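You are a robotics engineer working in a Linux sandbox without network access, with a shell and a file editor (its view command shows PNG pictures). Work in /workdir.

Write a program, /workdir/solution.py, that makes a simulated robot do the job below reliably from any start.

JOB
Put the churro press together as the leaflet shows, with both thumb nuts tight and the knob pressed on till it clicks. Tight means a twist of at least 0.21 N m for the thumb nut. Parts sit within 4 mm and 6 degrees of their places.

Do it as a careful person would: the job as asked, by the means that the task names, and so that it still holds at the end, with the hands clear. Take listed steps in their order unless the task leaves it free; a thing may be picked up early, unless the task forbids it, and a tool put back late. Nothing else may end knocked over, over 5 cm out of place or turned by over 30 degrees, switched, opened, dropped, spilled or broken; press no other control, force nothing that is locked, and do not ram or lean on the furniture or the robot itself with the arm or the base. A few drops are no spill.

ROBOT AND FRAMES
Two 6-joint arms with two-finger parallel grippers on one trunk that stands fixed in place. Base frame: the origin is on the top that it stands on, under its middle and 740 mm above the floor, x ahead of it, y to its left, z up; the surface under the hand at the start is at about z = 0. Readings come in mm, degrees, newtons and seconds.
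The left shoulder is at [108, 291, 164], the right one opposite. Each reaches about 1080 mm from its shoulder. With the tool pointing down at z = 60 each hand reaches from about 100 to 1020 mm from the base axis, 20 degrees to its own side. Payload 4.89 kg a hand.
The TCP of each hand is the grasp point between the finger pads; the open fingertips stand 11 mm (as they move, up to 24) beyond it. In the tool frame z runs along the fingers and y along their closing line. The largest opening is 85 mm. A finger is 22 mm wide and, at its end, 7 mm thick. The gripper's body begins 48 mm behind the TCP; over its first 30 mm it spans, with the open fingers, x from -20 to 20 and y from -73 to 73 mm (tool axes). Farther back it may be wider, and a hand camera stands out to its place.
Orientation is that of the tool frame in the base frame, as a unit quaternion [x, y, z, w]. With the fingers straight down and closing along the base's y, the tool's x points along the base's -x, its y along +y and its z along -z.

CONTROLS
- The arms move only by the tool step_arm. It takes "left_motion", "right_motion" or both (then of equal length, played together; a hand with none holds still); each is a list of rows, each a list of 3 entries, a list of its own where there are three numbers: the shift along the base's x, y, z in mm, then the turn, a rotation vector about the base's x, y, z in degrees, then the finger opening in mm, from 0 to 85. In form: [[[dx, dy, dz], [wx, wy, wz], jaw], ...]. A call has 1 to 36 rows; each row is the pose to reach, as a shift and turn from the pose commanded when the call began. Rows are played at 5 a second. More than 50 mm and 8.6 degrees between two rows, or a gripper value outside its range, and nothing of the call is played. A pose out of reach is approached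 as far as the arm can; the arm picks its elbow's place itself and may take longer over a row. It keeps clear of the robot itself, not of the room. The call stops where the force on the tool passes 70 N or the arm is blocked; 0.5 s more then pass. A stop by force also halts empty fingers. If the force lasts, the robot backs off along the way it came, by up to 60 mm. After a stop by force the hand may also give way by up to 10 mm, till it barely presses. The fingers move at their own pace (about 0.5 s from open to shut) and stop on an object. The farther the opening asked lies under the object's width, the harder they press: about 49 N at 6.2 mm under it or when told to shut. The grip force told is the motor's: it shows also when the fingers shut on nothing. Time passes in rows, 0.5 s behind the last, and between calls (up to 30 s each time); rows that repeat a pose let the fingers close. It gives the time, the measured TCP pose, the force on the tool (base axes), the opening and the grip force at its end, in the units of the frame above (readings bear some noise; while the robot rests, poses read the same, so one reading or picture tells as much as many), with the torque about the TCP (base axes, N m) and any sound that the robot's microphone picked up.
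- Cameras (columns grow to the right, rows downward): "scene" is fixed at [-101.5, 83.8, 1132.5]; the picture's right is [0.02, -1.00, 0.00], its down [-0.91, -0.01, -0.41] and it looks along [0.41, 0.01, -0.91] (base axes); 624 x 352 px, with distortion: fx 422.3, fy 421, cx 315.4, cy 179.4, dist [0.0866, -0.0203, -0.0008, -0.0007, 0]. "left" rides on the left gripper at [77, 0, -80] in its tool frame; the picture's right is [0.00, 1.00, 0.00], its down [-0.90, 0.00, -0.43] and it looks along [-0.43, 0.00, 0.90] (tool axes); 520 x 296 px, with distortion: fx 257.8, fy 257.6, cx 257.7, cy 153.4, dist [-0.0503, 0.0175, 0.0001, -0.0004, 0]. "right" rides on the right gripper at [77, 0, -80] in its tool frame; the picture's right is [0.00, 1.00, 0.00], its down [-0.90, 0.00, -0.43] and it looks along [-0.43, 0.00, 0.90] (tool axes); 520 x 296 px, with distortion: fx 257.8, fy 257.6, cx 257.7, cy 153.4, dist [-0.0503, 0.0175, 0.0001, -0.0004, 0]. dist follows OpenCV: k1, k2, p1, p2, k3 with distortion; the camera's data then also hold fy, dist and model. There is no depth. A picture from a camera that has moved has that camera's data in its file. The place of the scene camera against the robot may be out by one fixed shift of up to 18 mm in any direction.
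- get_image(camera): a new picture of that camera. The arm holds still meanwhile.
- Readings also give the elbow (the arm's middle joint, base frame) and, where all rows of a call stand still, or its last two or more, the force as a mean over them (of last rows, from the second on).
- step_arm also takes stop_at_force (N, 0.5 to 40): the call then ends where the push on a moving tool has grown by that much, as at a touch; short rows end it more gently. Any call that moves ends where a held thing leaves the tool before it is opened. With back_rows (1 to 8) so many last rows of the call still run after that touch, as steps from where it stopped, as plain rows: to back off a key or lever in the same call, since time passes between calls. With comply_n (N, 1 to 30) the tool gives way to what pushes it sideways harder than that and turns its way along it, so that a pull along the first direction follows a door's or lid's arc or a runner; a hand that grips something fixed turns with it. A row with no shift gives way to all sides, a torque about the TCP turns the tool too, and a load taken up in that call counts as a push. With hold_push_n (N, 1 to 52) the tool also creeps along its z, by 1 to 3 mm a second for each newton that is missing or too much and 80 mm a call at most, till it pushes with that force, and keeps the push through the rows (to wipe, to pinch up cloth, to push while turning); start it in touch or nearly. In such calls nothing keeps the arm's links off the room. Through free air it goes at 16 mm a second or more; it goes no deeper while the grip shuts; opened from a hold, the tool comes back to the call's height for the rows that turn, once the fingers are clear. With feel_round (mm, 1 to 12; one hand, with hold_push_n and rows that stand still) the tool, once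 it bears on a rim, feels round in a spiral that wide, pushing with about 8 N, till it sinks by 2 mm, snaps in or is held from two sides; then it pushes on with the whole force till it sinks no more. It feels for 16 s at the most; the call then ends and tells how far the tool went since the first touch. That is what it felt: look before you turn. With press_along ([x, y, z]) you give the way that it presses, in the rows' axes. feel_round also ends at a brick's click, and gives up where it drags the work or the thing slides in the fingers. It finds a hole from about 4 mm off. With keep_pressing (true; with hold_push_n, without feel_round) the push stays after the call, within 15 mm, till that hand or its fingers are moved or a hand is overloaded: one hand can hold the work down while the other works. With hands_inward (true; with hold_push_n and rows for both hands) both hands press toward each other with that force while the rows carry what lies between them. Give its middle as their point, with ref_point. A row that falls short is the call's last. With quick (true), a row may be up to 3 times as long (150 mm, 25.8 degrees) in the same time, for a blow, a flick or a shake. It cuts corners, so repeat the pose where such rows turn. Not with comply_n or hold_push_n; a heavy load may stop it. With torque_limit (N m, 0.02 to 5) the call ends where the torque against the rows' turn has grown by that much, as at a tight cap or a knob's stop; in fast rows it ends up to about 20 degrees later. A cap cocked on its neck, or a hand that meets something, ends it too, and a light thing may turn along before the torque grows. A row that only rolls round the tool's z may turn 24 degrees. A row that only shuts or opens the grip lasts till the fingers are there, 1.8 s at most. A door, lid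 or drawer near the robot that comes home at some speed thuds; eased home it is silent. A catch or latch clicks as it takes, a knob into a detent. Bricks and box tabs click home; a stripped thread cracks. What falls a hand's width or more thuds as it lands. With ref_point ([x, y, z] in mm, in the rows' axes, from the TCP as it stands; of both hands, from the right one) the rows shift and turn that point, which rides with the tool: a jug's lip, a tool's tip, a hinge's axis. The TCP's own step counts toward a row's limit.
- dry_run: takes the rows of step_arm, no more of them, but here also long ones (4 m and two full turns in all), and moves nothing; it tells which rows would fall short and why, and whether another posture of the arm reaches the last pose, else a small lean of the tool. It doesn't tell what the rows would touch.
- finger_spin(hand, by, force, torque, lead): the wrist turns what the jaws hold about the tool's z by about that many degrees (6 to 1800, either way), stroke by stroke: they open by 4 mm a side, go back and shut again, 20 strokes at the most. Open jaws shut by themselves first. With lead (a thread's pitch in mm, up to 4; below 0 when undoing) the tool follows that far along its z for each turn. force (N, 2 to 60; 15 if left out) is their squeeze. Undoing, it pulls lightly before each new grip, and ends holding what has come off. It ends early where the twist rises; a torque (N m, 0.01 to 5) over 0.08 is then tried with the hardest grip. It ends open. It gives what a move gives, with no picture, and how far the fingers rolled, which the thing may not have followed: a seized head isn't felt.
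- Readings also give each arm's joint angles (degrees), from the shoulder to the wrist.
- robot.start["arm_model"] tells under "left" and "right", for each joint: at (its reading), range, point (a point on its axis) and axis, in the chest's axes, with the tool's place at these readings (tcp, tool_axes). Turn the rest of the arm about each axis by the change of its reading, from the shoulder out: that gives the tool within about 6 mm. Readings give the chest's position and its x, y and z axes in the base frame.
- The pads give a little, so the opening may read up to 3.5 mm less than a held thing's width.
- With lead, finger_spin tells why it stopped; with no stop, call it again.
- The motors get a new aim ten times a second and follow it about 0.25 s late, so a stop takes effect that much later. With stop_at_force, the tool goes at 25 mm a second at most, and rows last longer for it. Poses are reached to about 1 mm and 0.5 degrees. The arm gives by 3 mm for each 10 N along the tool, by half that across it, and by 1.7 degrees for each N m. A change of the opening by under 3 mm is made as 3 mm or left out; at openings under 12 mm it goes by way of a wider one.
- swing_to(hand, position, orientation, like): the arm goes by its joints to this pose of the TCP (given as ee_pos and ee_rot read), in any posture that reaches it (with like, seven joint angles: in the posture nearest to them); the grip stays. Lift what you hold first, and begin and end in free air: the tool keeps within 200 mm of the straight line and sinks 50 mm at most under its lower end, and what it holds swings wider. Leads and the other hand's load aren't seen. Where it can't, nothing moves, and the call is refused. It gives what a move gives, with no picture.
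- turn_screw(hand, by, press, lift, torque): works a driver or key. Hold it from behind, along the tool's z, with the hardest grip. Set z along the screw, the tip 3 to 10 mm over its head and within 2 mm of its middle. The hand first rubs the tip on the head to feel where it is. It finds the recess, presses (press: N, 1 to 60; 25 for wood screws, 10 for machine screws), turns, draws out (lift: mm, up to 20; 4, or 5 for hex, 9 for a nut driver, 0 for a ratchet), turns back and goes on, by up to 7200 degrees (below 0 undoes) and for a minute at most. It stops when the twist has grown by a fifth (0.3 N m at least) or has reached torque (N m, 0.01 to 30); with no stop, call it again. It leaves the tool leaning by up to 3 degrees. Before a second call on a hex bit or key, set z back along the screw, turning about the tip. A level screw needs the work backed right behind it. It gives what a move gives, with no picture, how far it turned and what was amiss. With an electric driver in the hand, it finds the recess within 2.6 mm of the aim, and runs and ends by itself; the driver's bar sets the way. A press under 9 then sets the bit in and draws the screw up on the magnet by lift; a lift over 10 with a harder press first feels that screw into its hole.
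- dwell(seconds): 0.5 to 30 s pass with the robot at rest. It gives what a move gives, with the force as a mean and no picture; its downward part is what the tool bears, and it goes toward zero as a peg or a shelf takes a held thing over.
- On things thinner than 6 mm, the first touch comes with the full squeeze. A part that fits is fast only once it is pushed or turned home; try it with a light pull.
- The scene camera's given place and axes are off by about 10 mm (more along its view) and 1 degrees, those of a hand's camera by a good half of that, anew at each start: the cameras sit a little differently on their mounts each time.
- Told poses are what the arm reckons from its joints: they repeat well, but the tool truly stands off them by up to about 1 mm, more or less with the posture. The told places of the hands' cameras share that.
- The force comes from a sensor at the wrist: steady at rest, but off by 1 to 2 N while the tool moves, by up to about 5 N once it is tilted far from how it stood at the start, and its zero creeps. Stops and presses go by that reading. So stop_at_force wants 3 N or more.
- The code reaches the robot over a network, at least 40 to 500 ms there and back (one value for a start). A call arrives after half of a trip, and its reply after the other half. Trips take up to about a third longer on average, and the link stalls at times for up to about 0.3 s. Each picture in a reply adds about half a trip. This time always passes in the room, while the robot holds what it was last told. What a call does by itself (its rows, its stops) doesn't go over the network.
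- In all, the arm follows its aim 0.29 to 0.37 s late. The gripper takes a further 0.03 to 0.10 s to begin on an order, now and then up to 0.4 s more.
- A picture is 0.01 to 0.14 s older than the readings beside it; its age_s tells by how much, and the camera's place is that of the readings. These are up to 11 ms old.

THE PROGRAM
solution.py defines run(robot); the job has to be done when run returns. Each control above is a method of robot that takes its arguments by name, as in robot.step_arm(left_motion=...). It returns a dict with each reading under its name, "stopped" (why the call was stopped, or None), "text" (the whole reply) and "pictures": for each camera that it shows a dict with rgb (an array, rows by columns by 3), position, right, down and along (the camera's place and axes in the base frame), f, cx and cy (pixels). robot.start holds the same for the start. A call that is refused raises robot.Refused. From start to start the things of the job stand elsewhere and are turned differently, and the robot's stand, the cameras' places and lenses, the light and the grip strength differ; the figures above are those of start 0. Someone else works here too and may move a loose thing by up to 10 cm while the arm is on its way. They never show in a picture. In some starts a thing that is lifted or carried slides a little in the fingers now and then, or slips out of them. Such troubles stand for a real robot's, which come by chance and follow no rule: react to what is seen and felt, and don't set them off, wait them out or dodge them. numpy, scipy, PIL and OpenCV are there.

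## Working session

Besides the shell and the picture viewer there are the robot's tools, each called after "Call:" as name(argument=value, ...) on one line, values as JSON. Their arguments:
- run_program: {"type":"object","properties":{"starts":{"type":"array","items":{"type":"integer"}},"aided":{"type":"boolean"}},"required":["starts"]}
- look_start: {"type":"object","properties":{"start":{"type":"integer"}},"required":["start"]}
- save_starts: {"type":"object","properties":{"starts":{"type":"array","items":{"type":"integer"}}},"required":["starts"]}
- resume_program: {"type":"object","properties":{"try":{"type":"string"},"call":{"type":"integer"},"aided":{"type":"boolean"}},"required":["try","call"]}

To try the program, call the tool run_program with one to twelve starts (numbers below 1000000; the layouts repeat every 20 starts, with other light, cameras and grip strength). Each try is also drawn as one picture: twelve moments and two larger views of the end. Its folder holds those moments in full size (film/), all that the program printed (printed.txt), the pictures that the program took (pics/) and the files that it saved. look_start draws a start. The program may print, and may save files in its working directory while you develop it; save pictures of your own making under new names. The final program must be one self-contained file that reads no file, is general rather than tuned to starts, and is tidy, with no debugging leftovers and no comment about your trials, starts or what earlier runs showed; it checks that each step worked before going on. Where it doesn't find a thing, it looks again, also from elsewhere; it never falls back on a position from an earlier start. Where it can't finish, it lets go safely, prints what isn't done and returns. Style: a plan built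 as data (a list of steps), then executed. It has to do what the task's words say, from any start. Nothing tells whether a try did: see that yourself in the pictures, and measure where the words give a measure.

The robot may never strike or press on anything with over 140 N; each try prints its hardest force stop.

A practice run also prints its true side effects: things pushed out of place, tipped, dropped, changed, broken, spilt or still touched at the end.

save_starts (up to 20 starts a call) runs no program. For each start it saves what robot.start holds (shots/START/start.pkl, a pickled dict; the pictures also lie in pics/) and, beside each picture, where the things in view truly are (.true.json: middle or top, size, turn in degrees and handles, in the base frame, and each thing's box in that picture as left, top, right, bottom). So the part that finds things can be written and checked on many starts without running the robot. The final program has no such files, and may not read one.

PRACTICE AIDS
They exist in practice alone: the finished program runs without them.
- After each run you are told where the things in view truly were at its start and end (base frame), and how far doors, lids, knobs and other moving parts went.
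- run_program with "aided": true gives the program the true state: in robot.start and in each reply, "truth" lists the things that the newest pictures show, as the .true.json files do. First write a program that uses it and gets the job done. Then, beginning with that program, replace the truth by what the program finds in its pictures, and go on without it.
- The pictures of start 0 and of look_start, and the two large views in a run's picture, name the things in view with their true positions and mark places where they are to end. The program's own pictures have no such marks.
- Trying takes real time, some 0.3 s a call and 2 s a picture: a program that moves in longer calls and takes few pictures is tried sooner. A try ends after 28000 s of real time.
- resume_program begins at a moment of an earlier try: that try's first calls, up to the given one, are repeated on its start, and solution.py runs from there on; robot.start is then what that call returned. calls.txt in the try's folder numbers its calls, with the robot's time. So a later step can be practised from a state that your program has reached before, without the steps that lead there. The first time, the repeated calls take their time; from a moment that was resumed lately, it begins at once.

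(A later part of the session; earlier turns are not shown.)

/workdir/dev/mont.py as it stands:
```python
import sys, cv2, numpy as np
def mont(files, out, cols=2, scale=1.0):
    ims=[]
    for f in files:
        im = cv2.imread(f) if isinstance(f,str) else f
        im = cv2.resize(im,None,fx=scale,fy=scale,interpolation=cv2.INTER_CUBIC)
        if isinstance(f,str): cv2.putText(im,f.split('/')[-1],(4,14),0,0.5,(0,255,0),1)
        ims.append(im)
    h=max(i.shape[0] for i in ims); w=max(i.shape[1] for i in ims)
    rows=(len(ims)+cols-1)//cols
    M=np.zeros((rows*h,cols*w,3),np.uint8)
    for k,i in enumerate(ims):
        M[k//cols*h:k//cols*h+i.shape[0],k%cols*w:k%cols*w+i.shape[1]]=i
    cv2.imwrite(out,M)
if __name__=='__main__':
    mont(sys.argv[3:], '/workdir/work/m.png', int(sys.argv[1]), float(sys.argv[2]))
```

```bash
cd /workdir/dev; cat src/30_arms.py src/40_cell.py
```

```text
# ---------------------------------------------------------------- arms

FLIP = pose(turn=(0, 180, 0))       # from a hand's frame (z up, camera behind its x) to its tool frame
UPPER_ARM, FOREARM, WRIST_OFFSET, WRIST_LINK, TOOL_LENGTH = 425, 392, 134, 100, 242
MAST = Shape(tubes=[(0, 0, 50, 0, 0, 140), (-55, 0, 35, 0, 0, 1200)])


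def hand_pose(spot):
    """A spot is (x, y, z, yaw, pitch, roll) of the TCP; with no pitch and roll the fingers point down."""
    return upright(*spot[:4]) @ pose(turn=(0, -spot[4], 0)) @ pose(turn=(spot[5], 0, 0))


def spot_of(frame, near_yaw):
    yaw, dip, roll = bearing(frame[:, 0]), np.arcsin(frame[2, 0]), np.arctan2(frame[2, 1], frame[2, 2])
    return np.r_[frame[:3, 3], near_yaw + wrapped(yaw - near_yaw), np.degrees([dip, roll])]


def raised(spot, by):
    return spot + (0, 0, by, 0, 0, 0)


def at_height(spot, z):
    return raised(spot, z - spot[2])


@cache
def gripper_balls(jaw):
    """Balls (x, y, z, radius) in the hand's frame that cover the gripper and its camera."""
    tip, half = -fingertip(jaw), jaw / 2
    balls = [(0, 0, 122, 39), (-83, 0, 92, 21), (-55, 0, 108, 11), (42, 0, 94, 17), (42, 0, 112, 17)]
    for side in (-1, 1):
        balls += [(x, side * (half + 3.5), tip + z, 4.5) for x in (-7, 0, 7) for z in (4, 12, 22, 32)]
        balls += [(x, side * (half + 9), tip + z, 6) for x in (-4, 4) for z in (18, 30)]
        balls += [(x, side * y, z, 11) for x in (-6, 6) for y, z in
                  ((half + 6, tip + 48), (half + 18, tip + 48), (half / 2 + 36, tip + 70), (55, tip + 93))]
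        balls += [(0, side * y, z, 20) for y, z in ((12, 68), (22, 84))]
    return np.array(balls, float)


def laden_balls(kind, grip):
    """The same with a thing in the jaws; grip is the thing's pose in the hand's frame."""
    points = np.vstack([kind.outline(np.array(eye), 12)[0] for eye in ((500, 0, 900), (-500, 0, -900))])
    return np.vstack([gripper_balls(kind.width), np.c_[moved(grip, points), np.zeros(len(points))]])


def placed(spot, balls):
    return np.c_[moved(hand_pose(spot), balls[:, :3]), balls[:, 3]]


def chain(start, end, radius):
    count = int(norm(end - start) / (0.8 * radius)) + 2
    return np.c_[np.linspace(start, end, count), np.full(count, radius)]


def gap_between(balls, others):
    return (cdist(balls[:, :3], others[:, :3]) - balls[:, 3:] - others[:, 3]).min()


def through(spots, stride=40.0):
    """The spots, a stride apart at most, on straight lines from the first of the given ones through the rest."""
    path = []
    for start, end in zip(spots, spots[1:]):
        count = int(np.ceil(max(1, norm((end - start)[:3]) / stride, abs(end - start)[3:].sum() / 8)))
        path += list(np.linspace(start, end, count + 1)[1:])
    return path


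class Arm:
    """One arm: where its links stand at a spot, and the calls that move it."""

    def __init__(self, robot, hand):
        self.robot, self.hand, self.reading = robot, hand, robot.start
        self.side = 1 if hand == "left" else -1
        self.base = np.add(robot.start["chest position"], robot.start["arm_model"][hand]["point"][0])
        self.jaw = min(85.0, self.width())
        self.spot = self.spot_for(self.measured())
        self.settled = False                # whether a picture's data have confirmed the spot
        self.stand = None                   # the stand's pose as this arm reckons it, once it has looked closely
        self.load = self.grip = None        # the thing in the jaws, and its pose in the hand's frame

    def read(self, name):
        return np.array(self.reading[f"{self.hand}_{name}"], float)

    def width(self):
        return float(self.read("grip_width"))

    def measured(self):
        return pose(self.read("ee_pos"), Rotation.from_quat(self.read("ee_rot")).as_rotvec(degrees=True)) @ FLIP

    def balls(self):
        return laden_balls(self.load.kind, self.grip) if self.load else gripper_balls(self.jaw)

    def heading(self, frame):
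        """The direction of the arm's plane with the hand at this pose."""
        reach = (moved(frame, (0, 0, TOOL_LENGTH)) - self.base)[:2]
        return bearing(reach) + self.side * np.degrees(np.arcsin(min(1.0, WRIST_OFFSET / norm(reach))))

    def spot_for(self, frame):
        return spot_of(frame, self.heading(frame))

    def polar(self, spot):
        """A spot as (heading, the wrist's reach, z, yaw from the heading, pitch, roll)."""
        frame = hand_pose(spot)
        heading = self.heading(frame)
        reach = (moved(frame, (0, 0, TOOL_LENGTH)) - self.base) @ upright(0, 0, 0, heading)[:3, 0]
        return np.r_[heading, reach, spot[2], spot[3] - heading, spot[4:]]

    def cartesian(self, polar):
        heading, reach, z, yaw = polar[:4]
        spot = np.r_[moved(upright(*self.base, heading), (reach, -self.side * WRIST_OFFSET, 0))[:2], z, heading + yaw, polar[4:]]
        spot[:2] -= TOOL_LENGTH * hand_pose(spot)[:2, 2]
        return spot

    def sweep(self, polars):
        """The spots on a way through these polar places, which swings round the arm's base."""
        path = [self.cartesian(polars[0])]
        for start, end in zip(polars, polars[1:]):
            turn, reach, rise, yaw, pitch, roll = end - start
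            length = norm((np.radians(turn) * (max(start[1], end[1]) + 60), reach, rise)) + 4.3 * abs(pitch)
            count = int(np.ceil(max(1, length / 38, (abs(turn + yaw) + abs(pitch) + abs(roll)) / 7.9)))
            path += [self.cartesian(polar) for polar in np.linspace(start, end, count + 1)[1:]]
        return path

    def links(self, spot):
        """Per link from the foot to the gripper, balls that cover it; None where the arm can't take the spot."""
        frame = hand_pose(spot)
        wrist, heading = moved(frame, (0, 0, TOOL_LENGTH)), self.heading(frame)
        ahead, up = upright(0, 0, 0, heading)[:3, 0], np.array([0, 0, 1.0])
        inward = self.side * np.array([ahead[1], -ahead[0], 0])
        knuckle = wrist - WRIST_LINK * self.side * unit(np.cross(frame[:3, 2], inward))
        reach = knuckle - WRIST_OFFSET * inward - self.base
        span = norm(reach)
        if abs(spot[3] - heading) > 168 or reach @ ahead < 40 or not 135 < span < UPPER_ARM + FOREARM - 12:
            return None
        rise = np.arctan2(reach[2], reach @ ahead) + np.arccos(
            (UPPER_ARM ** 2 + span ** 2 - FOREARM ** 2) / (2 * UPPER_ARM * span))
        elbow = self.base + UPPER_ARM * (np.cos(rise) * ahead + np.sin(rise) * up)
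        return [chain(self.base * (1, 1, 0), self.base, 66), chain(self.base, self.base + 150 * inward, 62),
                chain(self.base + 138 * inward, elbow + 138 * inward, 50),
                chain(elbow + 150 * inward, elbow + 10 * inward, 62), chain(elbow, self.base + reach, 44),
                chain(self.base + reach, knuckle, 46), chain(knuckle, wrist, 46),
                chain(wrist, moved(frame, (0, 0, 150)), 44)]

    def body(self, spot, hand_balls):
        return np.vstack([*(self.links(spot) or ()), placed(spot, hand_balls)])

    def play(self, path, jaw=None, **stop_at):
        """Runs through the spots, a row each; tells whether the stop that was asked for came."""
        self.jaw = self.jaw if jaw is None else float(jaw)
        for first in range(0, len(path), 36):
            start, back = self.spot, hand_pose(self.spot)[:3, :3].T
            rows = [[(spot[:3] - start[:3]).tolist(),
                     Rotation.from_matrix(hand_pose(spot)[:3, :3] @ back).as_rotvec(degrees=True).tolist(), self.jaw]
                    for spot in path[first:first + 36]]
            self.reading = self.robot.step_arm(**{f"{self.hand}_motion": rows}, **stop_at)
            self.spot = path[first + len(rows) - 1].copy()
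            stop, short = self.reading["stopped"] or "", "out of reach" in self.reading["text"]
            if "row's line" in stop and np.allclose(at_height(self.spot, start[2]), start):
                self.spot[2] = self.measured()[2, 3]
            elif stop or short:
                self.spot, self.settled = self.spot_for(self.measured()), False
            if self.load and abs(self.width() - self.load.kind.width) > 4:
                raise Setback(f"the {self.load.kind.name} slipped out of the fingers")
            if short or stop and "asked" not in stop:
                raise Setback(f"the {self.hand} arm " + (stop or "fell short"))
            if stop:
                return True
        return False

    def feel_to(self, spot, force=6.0, stride=5.0):
        """Goes slowly to the spot; tells whether it touched something first."""
        return self.play(through([self.spot, spot], stride), stop_at_force=force)

    def set_jaw(self, jaw):
        self.play([self.spot] * 2, jaw)


# ---------------------------------------------------------------- the work cell: what stands where, and ways round it

WALLS = Shape(boxes=[((side * 1310 - 500, -2000, 0), (side * 1310 + 500, 2000, 2000)) for side in (-1, 1)])
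BACK_WALL = Shape(boxes=[((-2000, 435, 0), (2000, 2000, 2000))])
LOOK_HEIGHT = 235       # of the TCP: the fingers stay over all loose parts
CEILING = 480


@dataclass(eq=False)
class Thing:
    kind: Shape
    frame: np.ndarray = None        # None while it is held or missing
    last_seen: np.ndarray = None    # where to look first when it is missing
    fixed: bool = False             # part of the press or of the room


class Cell:
    """Keeps track of the things and the arms, and moves the arms clear of them and of each other."""

    def __init__(self, robot):
        self.robot = robot
        self.arms = [Arm(robot, hand) for hand in MOUNTS]
        self.mount_errors = {hand: np.zeros(6) for hand in MOUNTS}
        self.stand, self.leaflet = Thing(STAND, fixed=True), Thing(LEAFLET)
        self.parts = [Thing(kind) for kind in (NOZZLE, BARREL, PLUNGER, YOKE, NUT, NUT, KNOB)]
        self.things = [self.stand, self.leaflet, Thing(RING), *self.parts]
        self.room = [(MAST, np.eye(4))]

    def other(self, arm):
        return self.arms[arm is self.arms[0]]

    def solids(self, ignoring=()):
        return [(thing.kind, thing.frame) for thing in self.things if thing.frame is not None and thing not in ignoring]

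    def clearance(self, arm, spot, hand_balls, ignoring=()):
        """The gap between the arm and the things; -inf where it can't be or meets the table, the room or itself."""
        links, hand = arm.links(spot), placed(spot, hand_balls)
        if links is None or (hand[:, 2] - hand[:, 3]).min() < 0:
            return -np.inf
        balls = np.vstack([*links[1:], hand])
        slack = np.where(np.arange(len(balls)) < len(balls) - len(hand), 8, 0)
        firm = min(gap_between(hand, np.vstack(links[:5])), gap_between(np.vstack(links[6:]), np.vstack(links[:3])),
                   *((shape.gaps(moved(inv(frame), balls[:, :3])) - balls[:, 3]).min() for shape, frame in self.room))
        if firm < 6:
            return -np.inf
        return min(firm + 15, 60, *((shape.gaps(moved(inv(frame), balls[:, :3])) - balls[:, 3] - slack).min()
                                    for shape, frame in self.solids(ignoring)))

    def route(self, arm, start, goal, hand_balls, ignoring=(), avoid=None):
        """The lowest clear way from over the start to over the goal, or None; avoid is the other arm's body."""
        def lifted(spot, height):
            while height > spot[2] and arm.links(at_height(spot, height)) is None:
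                height -= 15
            return at_height(spot, max(height, spot[2]))

        def gap(spot):
            if avoid is not None and gap_between(arm.body(spot, hand_balls), avoid) < least_apart:
                return -np.inf
            return self.clearance(arm, spot, hand_balls, ignoring)

        least_apart = 0 if avoid is None else min(30, gap_between(arm.body(start, hand_balls), avoid) - 3)
        heights = np.arange(min(start[2], goal[2]), max(CEILING, start[2], goal[2]) + 1, 25)
        ends = [(lifted(start, height), lifted(goal, height)) for height in heights]
        gaps = [min(map(gap, pair)) for pair in ends]
        margin = min(20, max(gaps) - 1)
        for height, pair, end_gap in zip(heights, ends, gaps):
            first, last = map(arm.polar, pair)
            for reach in (None, 300, 480) if end_gap >= margin > 2 else ():
                middle = [np.r_[(first[0] + last[0]) / 2, reach, height, (first + last)[3:] / 2]] if reach else []
                path = arm.sweep([first, *middle, last])
                if all(gap(spot) >= margin for spot in path[1:-1]):
                    return through([start, *path])
        return None

    def parking(self, arm, spots, hand_balls):
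        """The way, empty if need be, by which the other arm gets clear of these spots; None if there is none."""
        other = self.other(arm)
        swept = np.vstack([arm.body(spot, hand_balls) for spot in spots])
        here, now = other.polar(other.spot), gap_between(other.body(other.spot, other.balls()), swept)
        if now > 45:
            return []
        places = []
        for turn, reach, z in grid(spread(105, 15), (180, 300, 430, 580), (360, 500)):
            spot = other.cartesian(np.r_[here[0] + turn, reach, z, np.clip(here[3], -150, 150), 0, 0])
            if self.clearance(other, spot, other.balls()) > 20:
                apart = gap_between(other.body(spot, other.balls()), swept)
                if apart > max(22, now + 5):
                    places.append((abs(turn) / 5 - min(apart, 100), spot))
        for _, spot in sorted(places, key=lambda place: place[0])[:12]:
            path = self.route(other, other.spot, spot, other.balls(), avoid=arm.body(arm.spot, arm.balls()))
            if path:
                return path + through([path[-1], spot])
        return [] if now > 22 else None

    def travel(self, arm, goal, onward=()):
        """Moves the arm to the goal, with the other one out of the way, also of the spots that come next."""
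        path = self.route(arm, arm.spot, goal, arm.balls())
        parking = path and self.parking(arm, [*path, *through([path[-1], goal]), *onward], arm.balls())
        if parking is None:
            raise Setback(f"the {arm.hand} arm has no clear way")
        self.other(arm).play(parking)
        arm.play(path)
        if path[-1][2] > goal[2] + 0.1 and arm.feel_to(goal):
            raise Setback(f"the {arm.hand} hand touched something on its way down")

    def back_off(self, arm):
        """Raises the hand slowly till it is clear of everything."""
        spot = raised(arm.spot, 35)
        while (spot[2] < 420 and self.clearance(arm, spot, arm.balls()) < 12
               and arm.links(raised(spot, 10)) is not None):
            spot = raised(spot, 10)
        if arm.feel_to(spot, force=12):
            raise Setback(f"the {arm.hand} hand caught on something as it rose")

    # ------------------------------------------------------------ looking

    def look(self, arm):
        """Takes a picture; its camera data tell the hand's pose more finely than the readings do."""
        picture = self.robot.get_image(camera=arm.hand)["pictures"][arm.hand]
        other = self.other(arm)
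        balls = np.vstack([*(arm.links(arm.spot) or ()), other.body(other.spot, other.balls())])
        view = View(picture, arm.hand, arm.width(), self.mount_errors, Shape(tubes=MAST.tubes, balls=balls))
        arm.spot = arm.spot + (spot_of(view.tool @ FLIP, arm.spot[3]) - arm.spot) * (0.4 if arm.settled else 1)
        arm.settled = True
        return view

    def look_from(self, arm, spots):
        """Pictures from those of the spots that the arm can get to."""
        views = []
        for spot in spots:
            with suppress(Setback):
                self.travel(arm, spot)
                views.append(self.look(arm))
        return views

    @staticmethod
    def aimed(arm, point, distance, yaw, pitch):
        """The spot from which the camera looks at the point; the yaw counts from the arm's heading."""
        frame = hand_pose((0, 0, 0, arm.heading(pose(point)) + yaw, pitch, 0))
        frame[:3, 3] = point - moved(frame @ FLIP @ MOUNTS[arm.hand], (0, 0, distance))
        return arm.spot_for(frame)

    def lookouts(self, near):
        """Batches of pictures: of the given place first, then all round from more and more places."""
        for arm in sorted(self.arms, key=lambda arm: norm(arm.spot[:2] - near[:2])) if near is not None else ():
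            yield self.look_from(arm, [self.aimed(arm, near * (1, 1, 0), 420, yaw, 0) for yaw in (-70, 0, 70)])
        headings = [arm.polar(arm.spot)[0] for arm in self.arms]
        for reach, heading in ((260, None), (460, None), (400, -30), (400, 25), (300, -60)):
            views = []
            for arm, present in zip(self.arms, headings):
                place = (present if heading is None else arm.side * heading, reach, 440)
                yaws = spread(150, 75) * (1 if arm.polar(arm.spot)[3] < 0 else -1)
                views += self.look_from(arm, [arm.cartesian(np.r_[place, yaw, 0, 0]) for yaw in yaws])
            yield views

    def search(self, wanted, near=None):
        """Looks till the wanted things are found or no place to look from is left."""
        views = []
        for batch in self.lookouts(near):
            views += batch
            if batch and self.stand.frame is None:
                self.find_stand(views)
            if batch and self.stand.frame is not None:
                self.find_things(views)
            if all(thing.frame is not None for thing in wanted):
                return

    def find_stand(self, views):
        """Finds the stand, and by it and the fingers how the cameras sit on their mounts."""
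        by_hand = {view.hand: [other for other in views if other.hand == view.hand] for view in views}
        for own in by_hand.values():
            calibrate_roughly(own[:5])
        for frame in Overlay(views, [], 2.0).peaks(STAND, np.arange(0, 180, 5), 4):
            fits = {hand: calibrate(own, frame) for hand, own in by_hand.items()}
            fits = {hand: fit for hand, fit in fits.items() if fit[1].merit > 0.48 and fit[1].count > 250}
            if fits:
                self.mount_errors.update({hand: error for hand, (error, _) in fits.items()})
                self.stand.frame = max((match for _, match in fits.values()), key=lambda match: match.count).frame
                self.room.append((WALLS, self.stand.frame))
                return

    def find_things(self, views):
        """Finds what is missing; the clearest matches claim their places first."""
        if self.leaflet.frame is None:
            self.leaflet.frame = find_leaflet(views, Overlay(views, self.solids(), 1.2), self.stand.frame)
            if self.leaflet.frame is not None:
                behind = moved(inv(self.stand.frame), self.leaflet.frame[:3, 3])[1] > 0
                self.room.append((BACK_WALL, self.stand.frame @ upright(0, 0, 0, 0 if behind else 180)))
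        held = [arm.load for arm in self.arms]
        missing = [thing for thing in self.things[2:] if thing.frame is None and thing not in held]
        solids = self.solids()
        overlay = Overlay(views, solids, 1.2)
        sightings = [(recognise(views, kind, frame, solids, 2.9), kind) for kind in {thing.kind: 0 for thing in missing}
                     for frame in overlay.peaks(kind, [0] if kind.round else np.arange(0, 180, 4), 6)]
        for match, kind in sorted(sightings, key=lambda sighting: -sighting[0].merit):
            thing = next((thing for thing in missing if thing.kind is kind and thing.frame is None), None)
            taken = any(shape.gaps(moved(inv(frame), [kind.middle(match.frame)]) * (1, 1, 0) + (0, 0, 2))[0] < 8
                        for shape, frame in self.solids())
            if thing and not taken and match.merit > 0.4 and match.count > 15:
                thing.frame = match.frame

    def survey(self):
        """The first look round. The arms draw back without swinging, as their shoulders might meet a tall part."""
        for arm in self.arms:
            start = arm.polar(raised(arm.spot, 50))
            arm.play(through([arm.spot, *arm.sweep([start, np.r_[start[0], 260, 440, start[3], 0, 0]])]), 85)
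        self.search(self.parts)
        if self.stand.frame is None:
            raise GiveUp("the press's stand was not found")

    def calibrate_closely(self, arm):
        """Looks at the stand from all round, for the accuracy that setting parts into it takes."""
        point, views = moved(self.stand.frame, (0, 0, 90)), []
        distance = 265 if self.parts[2].frame is None or not self.parts[2].fixed else 310
        for looks in (((-100, 0), (-20, -20), (30, 10), (110, -10), (0, 0)), ((60, 0), (-60, 10), (150, 0), (-140, 0))):
            views += self.look_from(arm, [self.aimed(arm, point, distance, *look) for look in looks])
            if len(views) > 3:
                error, match = calibrate(views, self.stand.frame, self.solids([self.stand]))
                if match.merit > 0.45:
                    self.mount_errors[arm.hand], arm.stand = error, match.frame
                    return
        raise Setback(f"the {arm.hand} camera gave no clear picture of the stand")
```

```bash
cd /workdir/dev; cat src/50_job.py; cat load.py exlib.py data.py
```

```text
# ---------------------------------------------------------------- the job

@dataclass
class Step:
    """One part to be set onto the press. Heights are those of the part's foot."""
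    words: str
    kind: Kind
    along: float            # its place on the line of the posts
    hover: float            # for the last look
    catches: tuple          # where it may catch on its way down; on the last it is meant to bear
    seat: float             # where it ends
    turns: tuple            # the yaws from the line of the posts at which the hand fits in
    fasten: callable = None
    swing: float = 0        # how far the hand turns either way to fasten it

    def frame(self, stand, z, turn=0.0):
        return stand @ upright(self.along, 0, z, turn)


@dataclass
class Errand:
    """How to take a thing and where to bring it."""
    arm: Arm
    turn: float             # of the hand round the thing
    slant: float
    goal: np.ndarray        # the thing's pose at the end
    parking: list           # the other arm's way out

    def grasp(self, thing):
        return self.arm.spot_for(thing.frame @ upright(0, 0, 0, self.turn) @ thing.kind.hold(self.slant))


def wide_jaw(kind):
    return min(85, kind.width + 24)


def firm_jaw(kind):
    return max(0, kind.width - 9) if kind.width > 20 else 0


class Job(Cell):
    """Picks parts up, sets them onto the press and fastens them."""

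    def __init__(self, robot):
        super().__init__(robot)
        self.failed = []        # (thing, arm, yaw) of grasps that came to nothing

    # ------------------------------------------------------------ planning

    def column_gap(self, arm, spot, hand_balls, ignoring):
        """The least clearance on the way straight down to the spot."""
        gaps = [self.clearance(arm, spot, hand_balls, ignoring)]
        for rise in (20, 45, 75, 110, 150):
            if gaps[-1] > 0 and arm.links(raised(spot, rise)) is not None:
                gaps.append(self.clearance(arm, raised(spot, rise), hand_balls, ignoring))
        return min(gaps)

    def seats(self, step, arm, slant, ignoring):
        """The ways for the arm to set the part onto the press, as (the part's pose, the hand's spots)."""
        ignoring, found = [*ignoring, *(thing for thing in self.things if thing.fixed)], []
        for turn in step.turns:
            goal = step.frame(self.stand.frame, step.catches[-1], turn)
            spot = arm.spot_for(goal @ step.kind.hold(slant))
            spots = [spot + (0, 0, 0, swing, 0, 0) for swing in spread(step.swing, 25)]
            gap = min(self.column_gap(arm, spot, gripper_balls(step.kind.width + 12), ignoring) for spot in spots)
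            if gap > 4:
                found.append((abs(arm.polar(spot)[3]) / 20 - min(gap, 30), goal, [raised(spot, step.hover - goal[2, 3]), *spots]))
        return [way[1:] for way in sorted(found, key=lambda way: way[0])]

    def free_places(self, thing, arm, slant, ignoring):
        """The ways for the arm to stand the thing on a free place of the table, in the same form."""
        here = (arm.spot if arm.load else thing.frame[:3, 3])[:2]
        points = moved(self.stand.frame, grid(spread(320, 40), spread(200, 40), [8]))
        solids = [*self.solids([thing]), *self.room]
        free = np.min([shape.gaps(moved(inv(frame), points)) for shape, frame in solids], axis=0) - thing.kind.radius
        from_arms = cdist(points[:, :2], [each.base[:2] for each in self.arms])
        good = ((free > 40) & (from_arms.min(1) > 290) & (from_arms.max(1) < 780) & (points[:, 0] > 120)
                & (norm(points - self.stand.frame[:3, 3], axis=1) > 165))
        cost = norm(points[:, :2] - here, axis=1) - 4 * np.minimum(free, 80)
        for point in points[good][np.argsort(cost[good])]:
            for yaw in (0, 60, -60, 120, -120):
                goal = upright(*point[:2], 0, arm.heading(pose(point)) + yaw)
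                spot = arm.spot_for(goal @ thing.kind.hold(slant))
                if self.column_gap(arm, spot, gripper_balls(wide_jaw(thing.kind)), [thing, *ignoring]) > 15:
                    yield goal, [raised(spot, 30), spot]
                    break

    def look_spot(self, arm, grasp, kind):
        spot = at_height(grasp, max(LOOK_HEIGHT, kind.height + 70))
        while arm.links(spot) is None:
            spot = raised(spot, -5)
        return spot

    def plan(self, thing, slants, destinations, ignoring=()):
        """The best errand that takes the thing to one of the destinations, or None."""
        kind, options = thing.kind, []
        opened = gripper_balls(wide_jaw(kind))
        for arm, slant, turn in product(self.arms, slants, range(0, 360, 15 if kind.round else 180)):
            errand = Errand(arm, turn, slant, None, None)
            grasp = errand.grasp(thing)
            if abs(grasp[5]) < 5 and abs(grasp[4]) < 52:
                gap = self.column_gap(arm, grasp, opened, [thing, *ignoring])
                _, reach, _, yaw, _, roll = arm.polar(grasp)
                repeats = sum((thing, arm) == tried[:2] and 1 + (abs(wrapped(grasp[3] - tried[2])) < 40) for tried in self.failed)
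                cost = (abs(slant) + abs(roll) + abs(yaw) / 30 + abs(reach - 420) / 40 + 6 * (arm.stand is None)
                        + 6 * repeats - min(gap, 25))
                if gap > 1.5:
                    options.append((cost, errand, grasp))
        tries = dict.fromkeys(product(self.arms, slants), 0)
        for _, errand, grasp in sorted(options, key=lambda option: option[0]):
            arm, grip = errand.arm, inv(kind.hold(errand.slant))
            tries[arm, errand.slant] += 1
            if tries[arm, errand.slant] > 8:
                continue
            approach = self.route(arm, arm.spot, self.look_spot(arm, grasp, kind), opened, ignoring)
            for errand.goal, spots in islice(destinations(arm, errand.slant, [thing, *ignoring]), 4) if approach else ():
                carry = self.route(arm, raised(grasp, 35), spots[0], laden_balls(kind, grip), [thing, *ignoring])
                if carry:
                    errand.parking = self.parking(arm, approach + through([approach[-1], grasp, *carry, *spots]), opened)
                    if errand.parking is not None:
                        return errand
        return None

    def plan_aside(self, thing):
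        return self.plan(thing, (0, 25, -25, 45, -45, 60, -60), partial(self.free_places, thing))

    # ------------------------------------------------------------ taking and putting down

    def lose(self, thing, near):
        thing.frame, thing.last_seen, thing.fixed = None, np.array(near[:3]), False

    def sight(self, arm, thing, doubt):
        """Looks whether the thing is still at its place, and refines that."""
        view, solids = self.look(arm), self.solids([thing])
        match = recognise([view], thing.kind, thing.frame, solids, doubt)
        if match.merit < 0.38:
            self.lose(thing, thing.frame[:3, 3])
            raise Setback(f"the {thing.kind.name} is not where it was")
        thing.frame = match.frame
        return view, match

    def check_lean(self, thing, view, match):
        """A part that leans on another has to be taken differently."""
        about = pose(moved(thing.frame, (0, 0, thing.kind.face[1])))
        leaning = refine([view], thing.kind, thing.frame, (1.4, 1.4, 3, 19, 19, 0), self.solids([thing]), about)
        if lean_of(thing.frame) < 1 and lean_of(leaning.frame) > 8 and leaning.merit > match.merit + 0.06:
            thing.frame = upright(*leaning.frame[:3, 3], bearing(leaning.frame[:, 2])) @ pose(turn=(0, lean_of(leaning.frame), 0))
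            raise Setback(f"the {thing.kind.name} leans")

    def pick(self, thing, errand):
        arm, kind = errand.arm, thing.kind
        self.other(arm).play(errand.parking)
        arm.set_jaw(wide_jaw(kind))
        grasp = errand.grasp(thing)
        self.failed.append((thing, arm, grasp[3]))
        self.travel(arm, self.look_spot(arm, grasp, kind), [grasp])
        self.sight(arm, thing, 9)
        for rise in (kind.height - kind.grip + 10, 0):
            spot = raised(errand.grasp(thing), rise)
            arm.play(through([arm.spot, at_height(spot, arm.spot[2])]))
            if arm.feel_to(spot):
                self.lose(thing, spot)
                raise Setback(f"the hand touched something on its way down to the {kind.name}")
            view, match = self.sight(arm, thing, 4.5)
            if rise and kind is NOZZLE:
                self.check_lean(thing, view, match)
        arm.play(through([arm.spot, errand.grasp(thing)]))
        arm.set_jaw(firm_jaw(kind))
        self.lose(thing, arm.spot)
        if abs(arm.width() - kind.width) > 3:
            raise Setback(f"the fingers missed the {kind.name}")
        arm.load, arm.grip = thing, inv(kind.hold(errand.slant))
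        if arm.feel_to(raised(arm.spot, 35), force=15):
            raise Setback(f"the {kind.name} is stuck")
        self.check_grip(arm)
        self.failed.pop()

    def check_grip(self, arm):
        """Measures how the part sits in the fingers."""
        view, kind = self.look(arm), arm.load.kind
        hand = view.tool @ FLIP
        about = hand @ pose((0, 0, 10 - fingertip(kind.width)))
        match, tipped = (refine([view], kind, hand @ arm.grip, doubt, self.solids(), about) for doubt in
                         ((6, 0.5, 12, 0, 0, 0), (6, 0.5, 12, 0.7, 12, 0 if kind.round else 0.7)))
        if tipped.merit > match.merit + (0.04 if kind.height < 50 else 0):
            match = tipped
        if match.merit < 0.3:
            raise Setback(f"the {kind.name} sits badly in the fingers")
        arm.grip = inv(hand) @ match.frame
        return view

    def let_go(self, arm, frame, fixed=False):
        thing, arm.load = arm.load, None
        thing.frame, thing.fixed = frame, fixed
        arm.set_jaw(thing.kind.width + 12)
        self.back_off(arm)

    def put_down(self, arm, goal):
        """Stands the held thing on the table."""
        self.travel(arm, raised(arm.spot_for(goal @ inv(arm.grip)), 30))
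        with suppress(Setback):
            self.check_grip(arm)
        spot = arm.spot_for(goal @ inv(arm.grip))
        if not arm.play(through([arm.spot, raised(spot, 8)], 5) + through([raised(spot, 8), raised(spot, -8)], 1.5), stop_at_force=5):
            raise Setback("the table was not felt")
        self.let_go(arm, goal)

    def put_aside(self, thing, errand):
        self.pick(thing, errand)
        self.put_down(errand.arm, errand.goal)

    def fetch(self, step):
        """Gets the step's part into a hand that can set it onto the press; returns the errand."""
        for _ in range(4):
            loose = [thing for thing in self.parts if thing.kind is step.kind and not thing.fixed]
            if all(thing.frame is None for thing in loose):
                self.search(loose[:1], loose[0].last_seen)
            found = [thing for thing in loose if thing.frame is not None]
            if not found:
                raise GiveUp(f"the {step.kind.name} is nowhere to be seen")
            thing, seats = found[0], partial(self.seats, step)
            errand = self.plan(thing, (0,), seats)
            if errand and errand.arm.stand is None:
                self.calibrate_closely(errand.arm)
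            elif errand:
                self.pick(thing, errand)
                return errand
            else:
                in_the_way = [other for other in self.parts if other.kind.height > 50 and other is not thing
                              and other.frame is not None and not other.fixed and self.plan(thing, (0,), seats, [other])]
                for other in [*in_the_way, thing]:
                    errand = self.plan_aside(other)
                    if errand:
                        self.put_aside(other, errand)
                        break
                else:
                    raise Setback(f"neither hand can get at the {step.kind.name}")
        raise Setback(f"the {step.kind.name} is still out of reach")

    # ------------------------------------------------------------ setting parts onto the press

    def align(self, arm, step, turn):
        """Measures the part and the stand in one picture; returns the stand's pose."""
        view = self.check_grip(arm)
        blockers = [*self.solids([self.stand]), (step.kind, view.tool @ FLIP @ arm.grip)]
        seen = refine([view], STAND, arm.stand, (1, 1, 0.3, 0, 0, 0.5), blockers).frame
        stand = upright(*(seen + arm.stand)[:3, 3] / 2, bearing((seen + arm.stand)[:, 0]))
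        if lean_of(arm.grip) > 7:
            raise Setback(f"the {step.kind.name} has tipped in the fingers")
        return stand

    def insert(self, arm, step, turn):
        """Lowers the held part by feel till it bears where it should; returns the stand's pose as it was met."""
        self.travel(arm, arm.spot_for(step.frame(arm.stand, step.hover, turn) @ inv(arm.grip)))
        for nudge in ((0, 0), (0, 0), (0.8, 0), (-0.8, 0), (0, 0.8), (0, -0.8)):
            stand = self.align(arm, step, turn) @ upright(*nudge)
            hover = arm.spot_for(step.frame(stand, step.hover, turn) @ inv(arm.grip))
            arm.play(through([arm.spot, hover]))
            heights = [step.hover]
            while heights[-1] > step.catches[-1] - 4:
                heights.append(heights[-1] - (1 if abs(np.subtract(step.catches, heights[-1] - 2)).min() < 7 else 5))
            touched = arm.play([raised(hover, z - step.hover) for z in heights[1:]], stop_at_force=5)
            if touched and abs((arm.measured() @ arm.grip)[2, 3] - step.catches[-1]) < 3:
                return stand
            if arm.feel_to(hover, force=15):
                break
        raise Setback(f"the {step.kind.name} does not go in")

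    def screw_down(self, arm, step, stand, turn):
        """Runs the nut down its stud stroke by stroke, then tightens it by the twist that the wrist feels."""
        def spot(z, swing):
            return arm.spot_for(step.frame(stand, z, turn + swing) @ inv(arm.grip))

        def regrip(z, jaw):
            arm.set_jaw(NUT.width + 9)
            arm.grip = inv(NUT.hold())
            start = spot(z, step.swing)
            arm.play([arm.spot + (start - arm.spot) * (0, 0, 0, k / 5, 0, 0) for k in range(1, 6)] + [start])
            zero = arm.read("wrist_torque")[2]
            arm.set_jaw(jaw)
            return zero

        nut, z = arm.load, (arm.measured() @ arm.grip)[2, 3] - 1
        arm.play([spot(z, swing) for swing in np.linspace(0, step.swing, 8)])
        arm.load = None
        for stroke in range(30):
            if abs(arm.width() - NUT.width) > 3:
                raise Setback("the thumb nut fell off its stud")
            if arm.play([spot(z, swing) for swing in np.linspace(step.swing, -step.swing, 15)], torque_limit=0.1) and stroke > 12:
                break
            z = max(step.seat, z - 0.35)
            regrip(z, NUT.width - 4.5)
        arm.load = None
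        for _ in range(3):
            zero, firm = regrip(step.seat, firm_jaw(NUT)), 0
            for swing in np.arange(step.swing, -step.swing, -3):
                arm.play([spot(step.seat, swing - 3)])
                firm += arm.read("wrist_torque")[2] - zero > 0.3
                if firm == 2:
                    arm.load = nut
                    return
        raise Setback("the thumb nut does not get tight")

    def press_on(self, arm, step, stand, turn):
        """Pushes the knob down, harder and harder, till it clicks."""
        start, clicked = arm.spot, False
        for depth in np.arange(4, 44, 2):
            arm.play([raised(start, -depth)])
            clicked = "heard" in arm.reading
            if clicked or arm.read("contact_force")[2] > 55:
                break
        arm.play([raised(start, -depth - 2)])
        arm.play(through([arm.spot, at_height(start, arm.measured()[2, 3])]))
        if not clicked:
            raise Setback("the knob did not click")

    def attempt(self, step):
        errand = self.fetch(step)
        arm, thing = errand.arm, errand.arm.load
        turn = bearing(errand.goal[:, 0]) - bearing(self.stand.frame[:, 0])
        stand = self.insert(arm, step, turn)
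        if step.fasten:
            step.fasten(self, arm, step, stand, turn)
        self.let_go(arm, step.frame(self.stand.frame, step.seat), fixed=True)
        match = refine([self.look(arm)], step.kind, step.frame(arm.stand, step.seat), (1.4, 1.4, 1.4, 0, 0, 0), self.solids([thing]))
        if match.merit < 0.3:
            self.lose(thing, thing.frame[:3, 3])
            raise Setback(f"the {step.kind.name} is not to be seen in its place")

    def free_hands(self):
        """After a setback: puts down what is held, and raises the hands."""
        for arm in self.arms:
            if arm.load and abs(arm.width() - arm.load.kind.width) > 4:
                self.lose(arm.load, arm.spot)
                arm.load = None
            if arm.load:
                self.back_off(arm)
                slant = arm.spot_for(inv(arm.grip))[4]
                for goal, _ in islice(self.free_places(arm.load, arm, slant, ()), 1):
                    self.put_down(arm, goal)
            elif arm.spot[2] < LOOK_HEIGHT or self.clearance(arm, arm.spot, arm.balls()) < 12:
                arm.set_jaw(min(85, arm.width() + 12))
                self.back_off(arm)

    def carry_out(self, step):
        for _ in range(10):
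            try:
                self.free_hands()
                return self.attempt(step)
            except (Setback, self.robot.Refused) as trouble:
                print(f"{step.words}: {trouble}")
        raise GiveUp("too many attempts failed")

    def withdraw(self):
        for arm in self.arms:
            with suppress(Setback, self.robot.Refused):
                self.free_hands()
                here = arm.polar(arm.spot)
                self.travel(arm, arm.cartesian(np.r_[here[0], 260, 440, here[3], 0, 0]))


BETWEEN_POSTS, ALONG_POSTS, ANY_WAY = (35, 145, 215, 325), (0, 180), tuple(range(0, 360, 45))
PLAN = [
    Step("nozzle into the cup, cone down", NOZZLE, 0, 80, (69.7,), 56, BETWEEN_POSTS),
    Step("barrel onto the nozzle", BARREL, 0, 94, (86, 79), 79, BETWEEN_POSTS),
    Step("plunger into the barrel", PLUNGER, 0, 187, (179, 79), 79, ANY_WAY),
    Step("yoke over the rod and the studs", YOKE, 0, 252, (244, 200, 179), 179, ALONG_POSTS),
    Step("first thumb nut tight", NUT, POSTS[0], 210, (199,), 191, ALONG_POSTS, Job.screw_down, 50),
    Step("second thumb nut tight", NUT, POSTS[1], 210, (199,), 191, ALONG_POSTS, Job.screw_down, 50),
    Step("knob pressed onto the rod", KNOB, 0, 254, (244, 232), 230, ANY_WAY, Job.press_on),
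]


def run(robot):
    job, to_do = Job(robot), list(PLAN)
    try:
        job.survey()
        while to_do:
            job.carry_out(to_do[0])
            print("Done:", to_do.pop(0).words)
    except (GiveUp, Setback, robot.Refused) as trouble:
        print(f"Stopping: {trouble}. Not done: " + "; ".join(step.words for step in to_do))
    job.withdraw()
import glob, pickle, sys, time, numpy as np
np.set_printoptions(precision=2,suppress=True,linewidth=200)
exec(compile(''.join(open(f).read() for f in sorted(glob.glob('/workdir/dev/src/[0-9]*.py'))),'/workdir/dev/all.py','exec'))
open('/workdir/dev/all.py','w').write(''.join(open(f).read() for f in sorted(glob.glob('/workdir/dev/src/[0-9]*.py'))))
from mont import mont
def overlay(view, items, zoom=3, pad=12, full=False):
    pts=[]
    for shape,frame,*bl in items:
        p,t=view.outline(shape,frame,*bl); pts.append(view.pixels(moved(inv(view.camera())@frame,p)))
    uv=np.vstack(pts) if pts else np.zeros((0,2))
    if full or not len(uv): lo=np.zeros(2,int); hi=view.size
    else: lo=np.maximum(uv.min(0)-pad,0).astype(int); hi=(uv.max(0)+pad).astype(int)
    im=cv2.resize((view.image[lo[1]:hi[1],lo[0]:hi[0],::-1]*255).astype(np.uint8),None,fx=zoom,fy=zoom,interpolation=cv2.INTER_CUBIC)
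    for u in (uv-lo+.5)*zoom-.5: cv2.circle(im,tuple(np.round(u).astype(int)),1 if zoom>1.5 else 0,(0,255,0),-1)
    return im
import sys; sys.path.insert(0, '/workdir/dev')
from load import *
class Spy:
    def __init__(s, r): s.r=r; s.start=r.start; s.Refused=r.Refused; s.shots=[]; s.last=r.start; s.tag=''; s.truth=r.start.get('truth')
    def __getattr__(s, name):
        def call(**kw):
            out=getattr(s.r,name)(**kw)
            if name=='get_image':
                c=kw['camera']; s.truth=out.get('truth')
                s.shots.append(dict(out['pictures'][c],cam=c,tag=s.tag,truth=s.truth,reading={k:v for k,v in s.last.items() if k!='pictures'}))
            elif name!='dry_run':
                s.last=out; h=kw.get('hand') or ('left' if 'left_motion' in kw else 'right')
                ex={k:v for k,v in out.items() if k not in ('stopped','text','t','truth','pictures') and not k.startswith(('left_','right_','chest','left joints','right joints','stopped in'))}
                print(f"  {out['t']} {name} {h[0]}",{k:v for k,v in kw.items() if 'motion' not in k} or '',out[h+'_ee_pos'],'F',out[h+'_contact_force'],'T',out[h+'_wrist_torque'],'w',out[h+'_grip_width'],out[h+'_grip_force'],(out['stopped'] or '')[:100],ex or '')
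            return out
        return call
E={h:np.zeros(6) for h in ('left','right')}
def true(robot,name,near=None):
    T=[t for t in robot.truth if t['name']==name]
    if near is not None: T.sort(key=lambda t:norm(np.array(t['centre'][:2])-near[:2]))
    return T[0]
def calib(arm,stand):
    V=[]
    for dy,pitch in ((-100,0),(-20,-20),(30,10),(110,-10),(0,0)):
        s=level(0,0,0,arm.heading(stand[:3,3])+dy,pitch); cam=hand_pose(s)@FLIP@MOUNTS[arm.hand]
        s[:3]=stand[:3,3]+(0,0,90)-cam[:3,3]-cam[:3,2]*265
        arm.go(s); V.append(arm.look(E))
    calibrate_roughly(V[:3]); st,q=calibrate(V,stand); print('CAL',E[arm.hand],st[:3,3],bearing(st[:,0]),q); return st
def pick(robot,arm,name,shape,top,width,tipz,yaw,near=None):
    robot.tag=name
    c=true(robot,name,near)['centre']; s=level(c[0],c[1],330,arm.yaw_within_reach(c,yaw))
    arm.go(shifted(arm.spot,330-arm.spot[2]),s); arm.set_jaw(min(85,width+24))
    z=tipz+fingertip(width)
    for h in (top+70,top+32):
        for k in range(3):
            arm.go(level(c[0],c[1],h,s[3])); v=arm.look(E); t=true(robot,name,c)
            far=norm(np.subtract(t['centre'][:2],c[:2]))>5; c=t['centre']
            if not far: break
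            print('MOVED',c)
        T=[Target(v,shape,lambda u:upright(u[0],u[1],0,u[2]))]
        u=fit_edges(T,[c[0],c[1],t['yaw']],np.array([5,5,5])); print('FIT',name,u,c,t['yaw'],clarity(T,u)); c=u
    if shape is YOKE: s[3]+=wrapped(u[2]-s[3],180)
    arm.go(level(c[0],c[1],h,s[3])); arm.feel_down(z); arm.set_jaw(max(0,width-8)); arm.look(E)
    arm.go(shifted(arm.spot,30),stride=10); arm.go(shifted(arm.spot,250),stride=30)
    return z
def inhand(v,shape,z,bl=()):
    base=v.tool@FLIP; pl=lambda u:base@pose(u[:3],u[3:])@pose((0,0,-z))
    T=[Target(v,shape,pl,bl)]
    u=best_guess(T,grid(spread(6,1.5),[0],spread(12,1.5),[0],spread(9,3),[0]),1.2)
    u=fit_edges(T,u,np.array([5,.5,10,.7,5,.7]),expected=np.zeros(6)); print('HELD',u,clarity(T,u))
    return pose(u[:3],u[3:])@pose((0,0,-z))
def bring(robot,arm,shape,z,stand,x,hover,yaw,bl=()):
    g=moved(stand,(x,0,0)); yaw=arm.yaw_within_reach(g,yaw)
    arm.go(level(g[0],g[1],max(arm.spot[2],270+z),arm.spot[3]) if False else shifted(arm.spot,max(0,270+z-arm.spot[2])),level(g[0],g[1],270+z,yaw),stride=30)
    arm.feel_down(hover+z); v=arm.look(E); H=inhand(v,shape,z)
    T=[Target(v,STAND,lambda u:stand@upright(*u),[(shape,v.tool@FLIP@H),*bl])]
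    u=fit_edges(T,np.zeros(4),np.array([1,1,.3,.5]),(2,1.5)); print('STAND',u,clarity(T,u))
    st=stand@upright(*u/2)
    g=moved(st,(x,0,hover)); s=spot_of(upright(*g,yaw)@inv(H),yaw); print('AIM',s, s-arm.spot)
    arm.go(s); return s[2]-hover

def resumed(robot):
    st=pickle.load(open('/workdir/shots/0/start.pkl','rb'))
    for k,v in st.items():
        if k not in robot.start and k!='pictures': robot.start[k]=v
    robot=Spy(robot)
    e,SL,SR=pickle.load(open('/workdir/dev/state0.pkl','rb')); E.update(e)
    return robot,Arm(robot,'left'),Arm(robot,'right'),SL,SR
from load import *
class Rb: start=pickle.load(open('/workdir/shots/0/start.pkl','rb'))
A={h:Arm(Rb,h) for h in ('left','right')}
def robot_shape(reading):
    B=[]
    for h,a in A.items():
        a.reading=reading; s=a.measured(0); s[3]=a.yaw_within_reach(s,s[3]); s[3]=a.heading(s)+np.clip(s[3]-a.heading(s),-160,160); B.append(a.links(s))
    return Shape(balls=np.vstack(B),tubes=MAST.tubes)
def survey(n,reach=(260,)):
    d=glob.glob(f'/workdir/runs/*_start{100+n}')[0]; S=pickle.load(open(d+'/shots.pkl','rb'))
    E={h:np.zeros(6) for h in A}; T={}
    for s in S:
        for t in s['truth']: T[t['name'],round(t['centre'][0]/20),round(t['centre'][1]/20)]=t
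    V=[View(s,s['cam'],s['reading'][s['cam']+'_grip_width'],E,robot_shape(s['reading'])) for s in S if s['cam']!='scene' and s['tag'][0] in reach]
    T=list(T.values())
    return V,E,T
def calibrated(n,reach=(260,)):
    V,E,T=survey(n,reach); e,st=pickle.load(open(f'/workdir/work/cal{n}.pkl','rb')); E.update(e)
    if not any(t['name']=='wooden ring' for t in T): T.append(dict(name='wooden ring',centre=[st[0,3]-80,st[1,3]+170,10],yaw=0,tilt=0))
    return V,E,T,st
SH={'star nozzle':NOZZLE,'press barrel':BARREL,'plunger':PLUNGER,'yoke bar':YOKE,'thumb nut':NUT,'plunger knob':KNOB,'wooden ring':RING}
```

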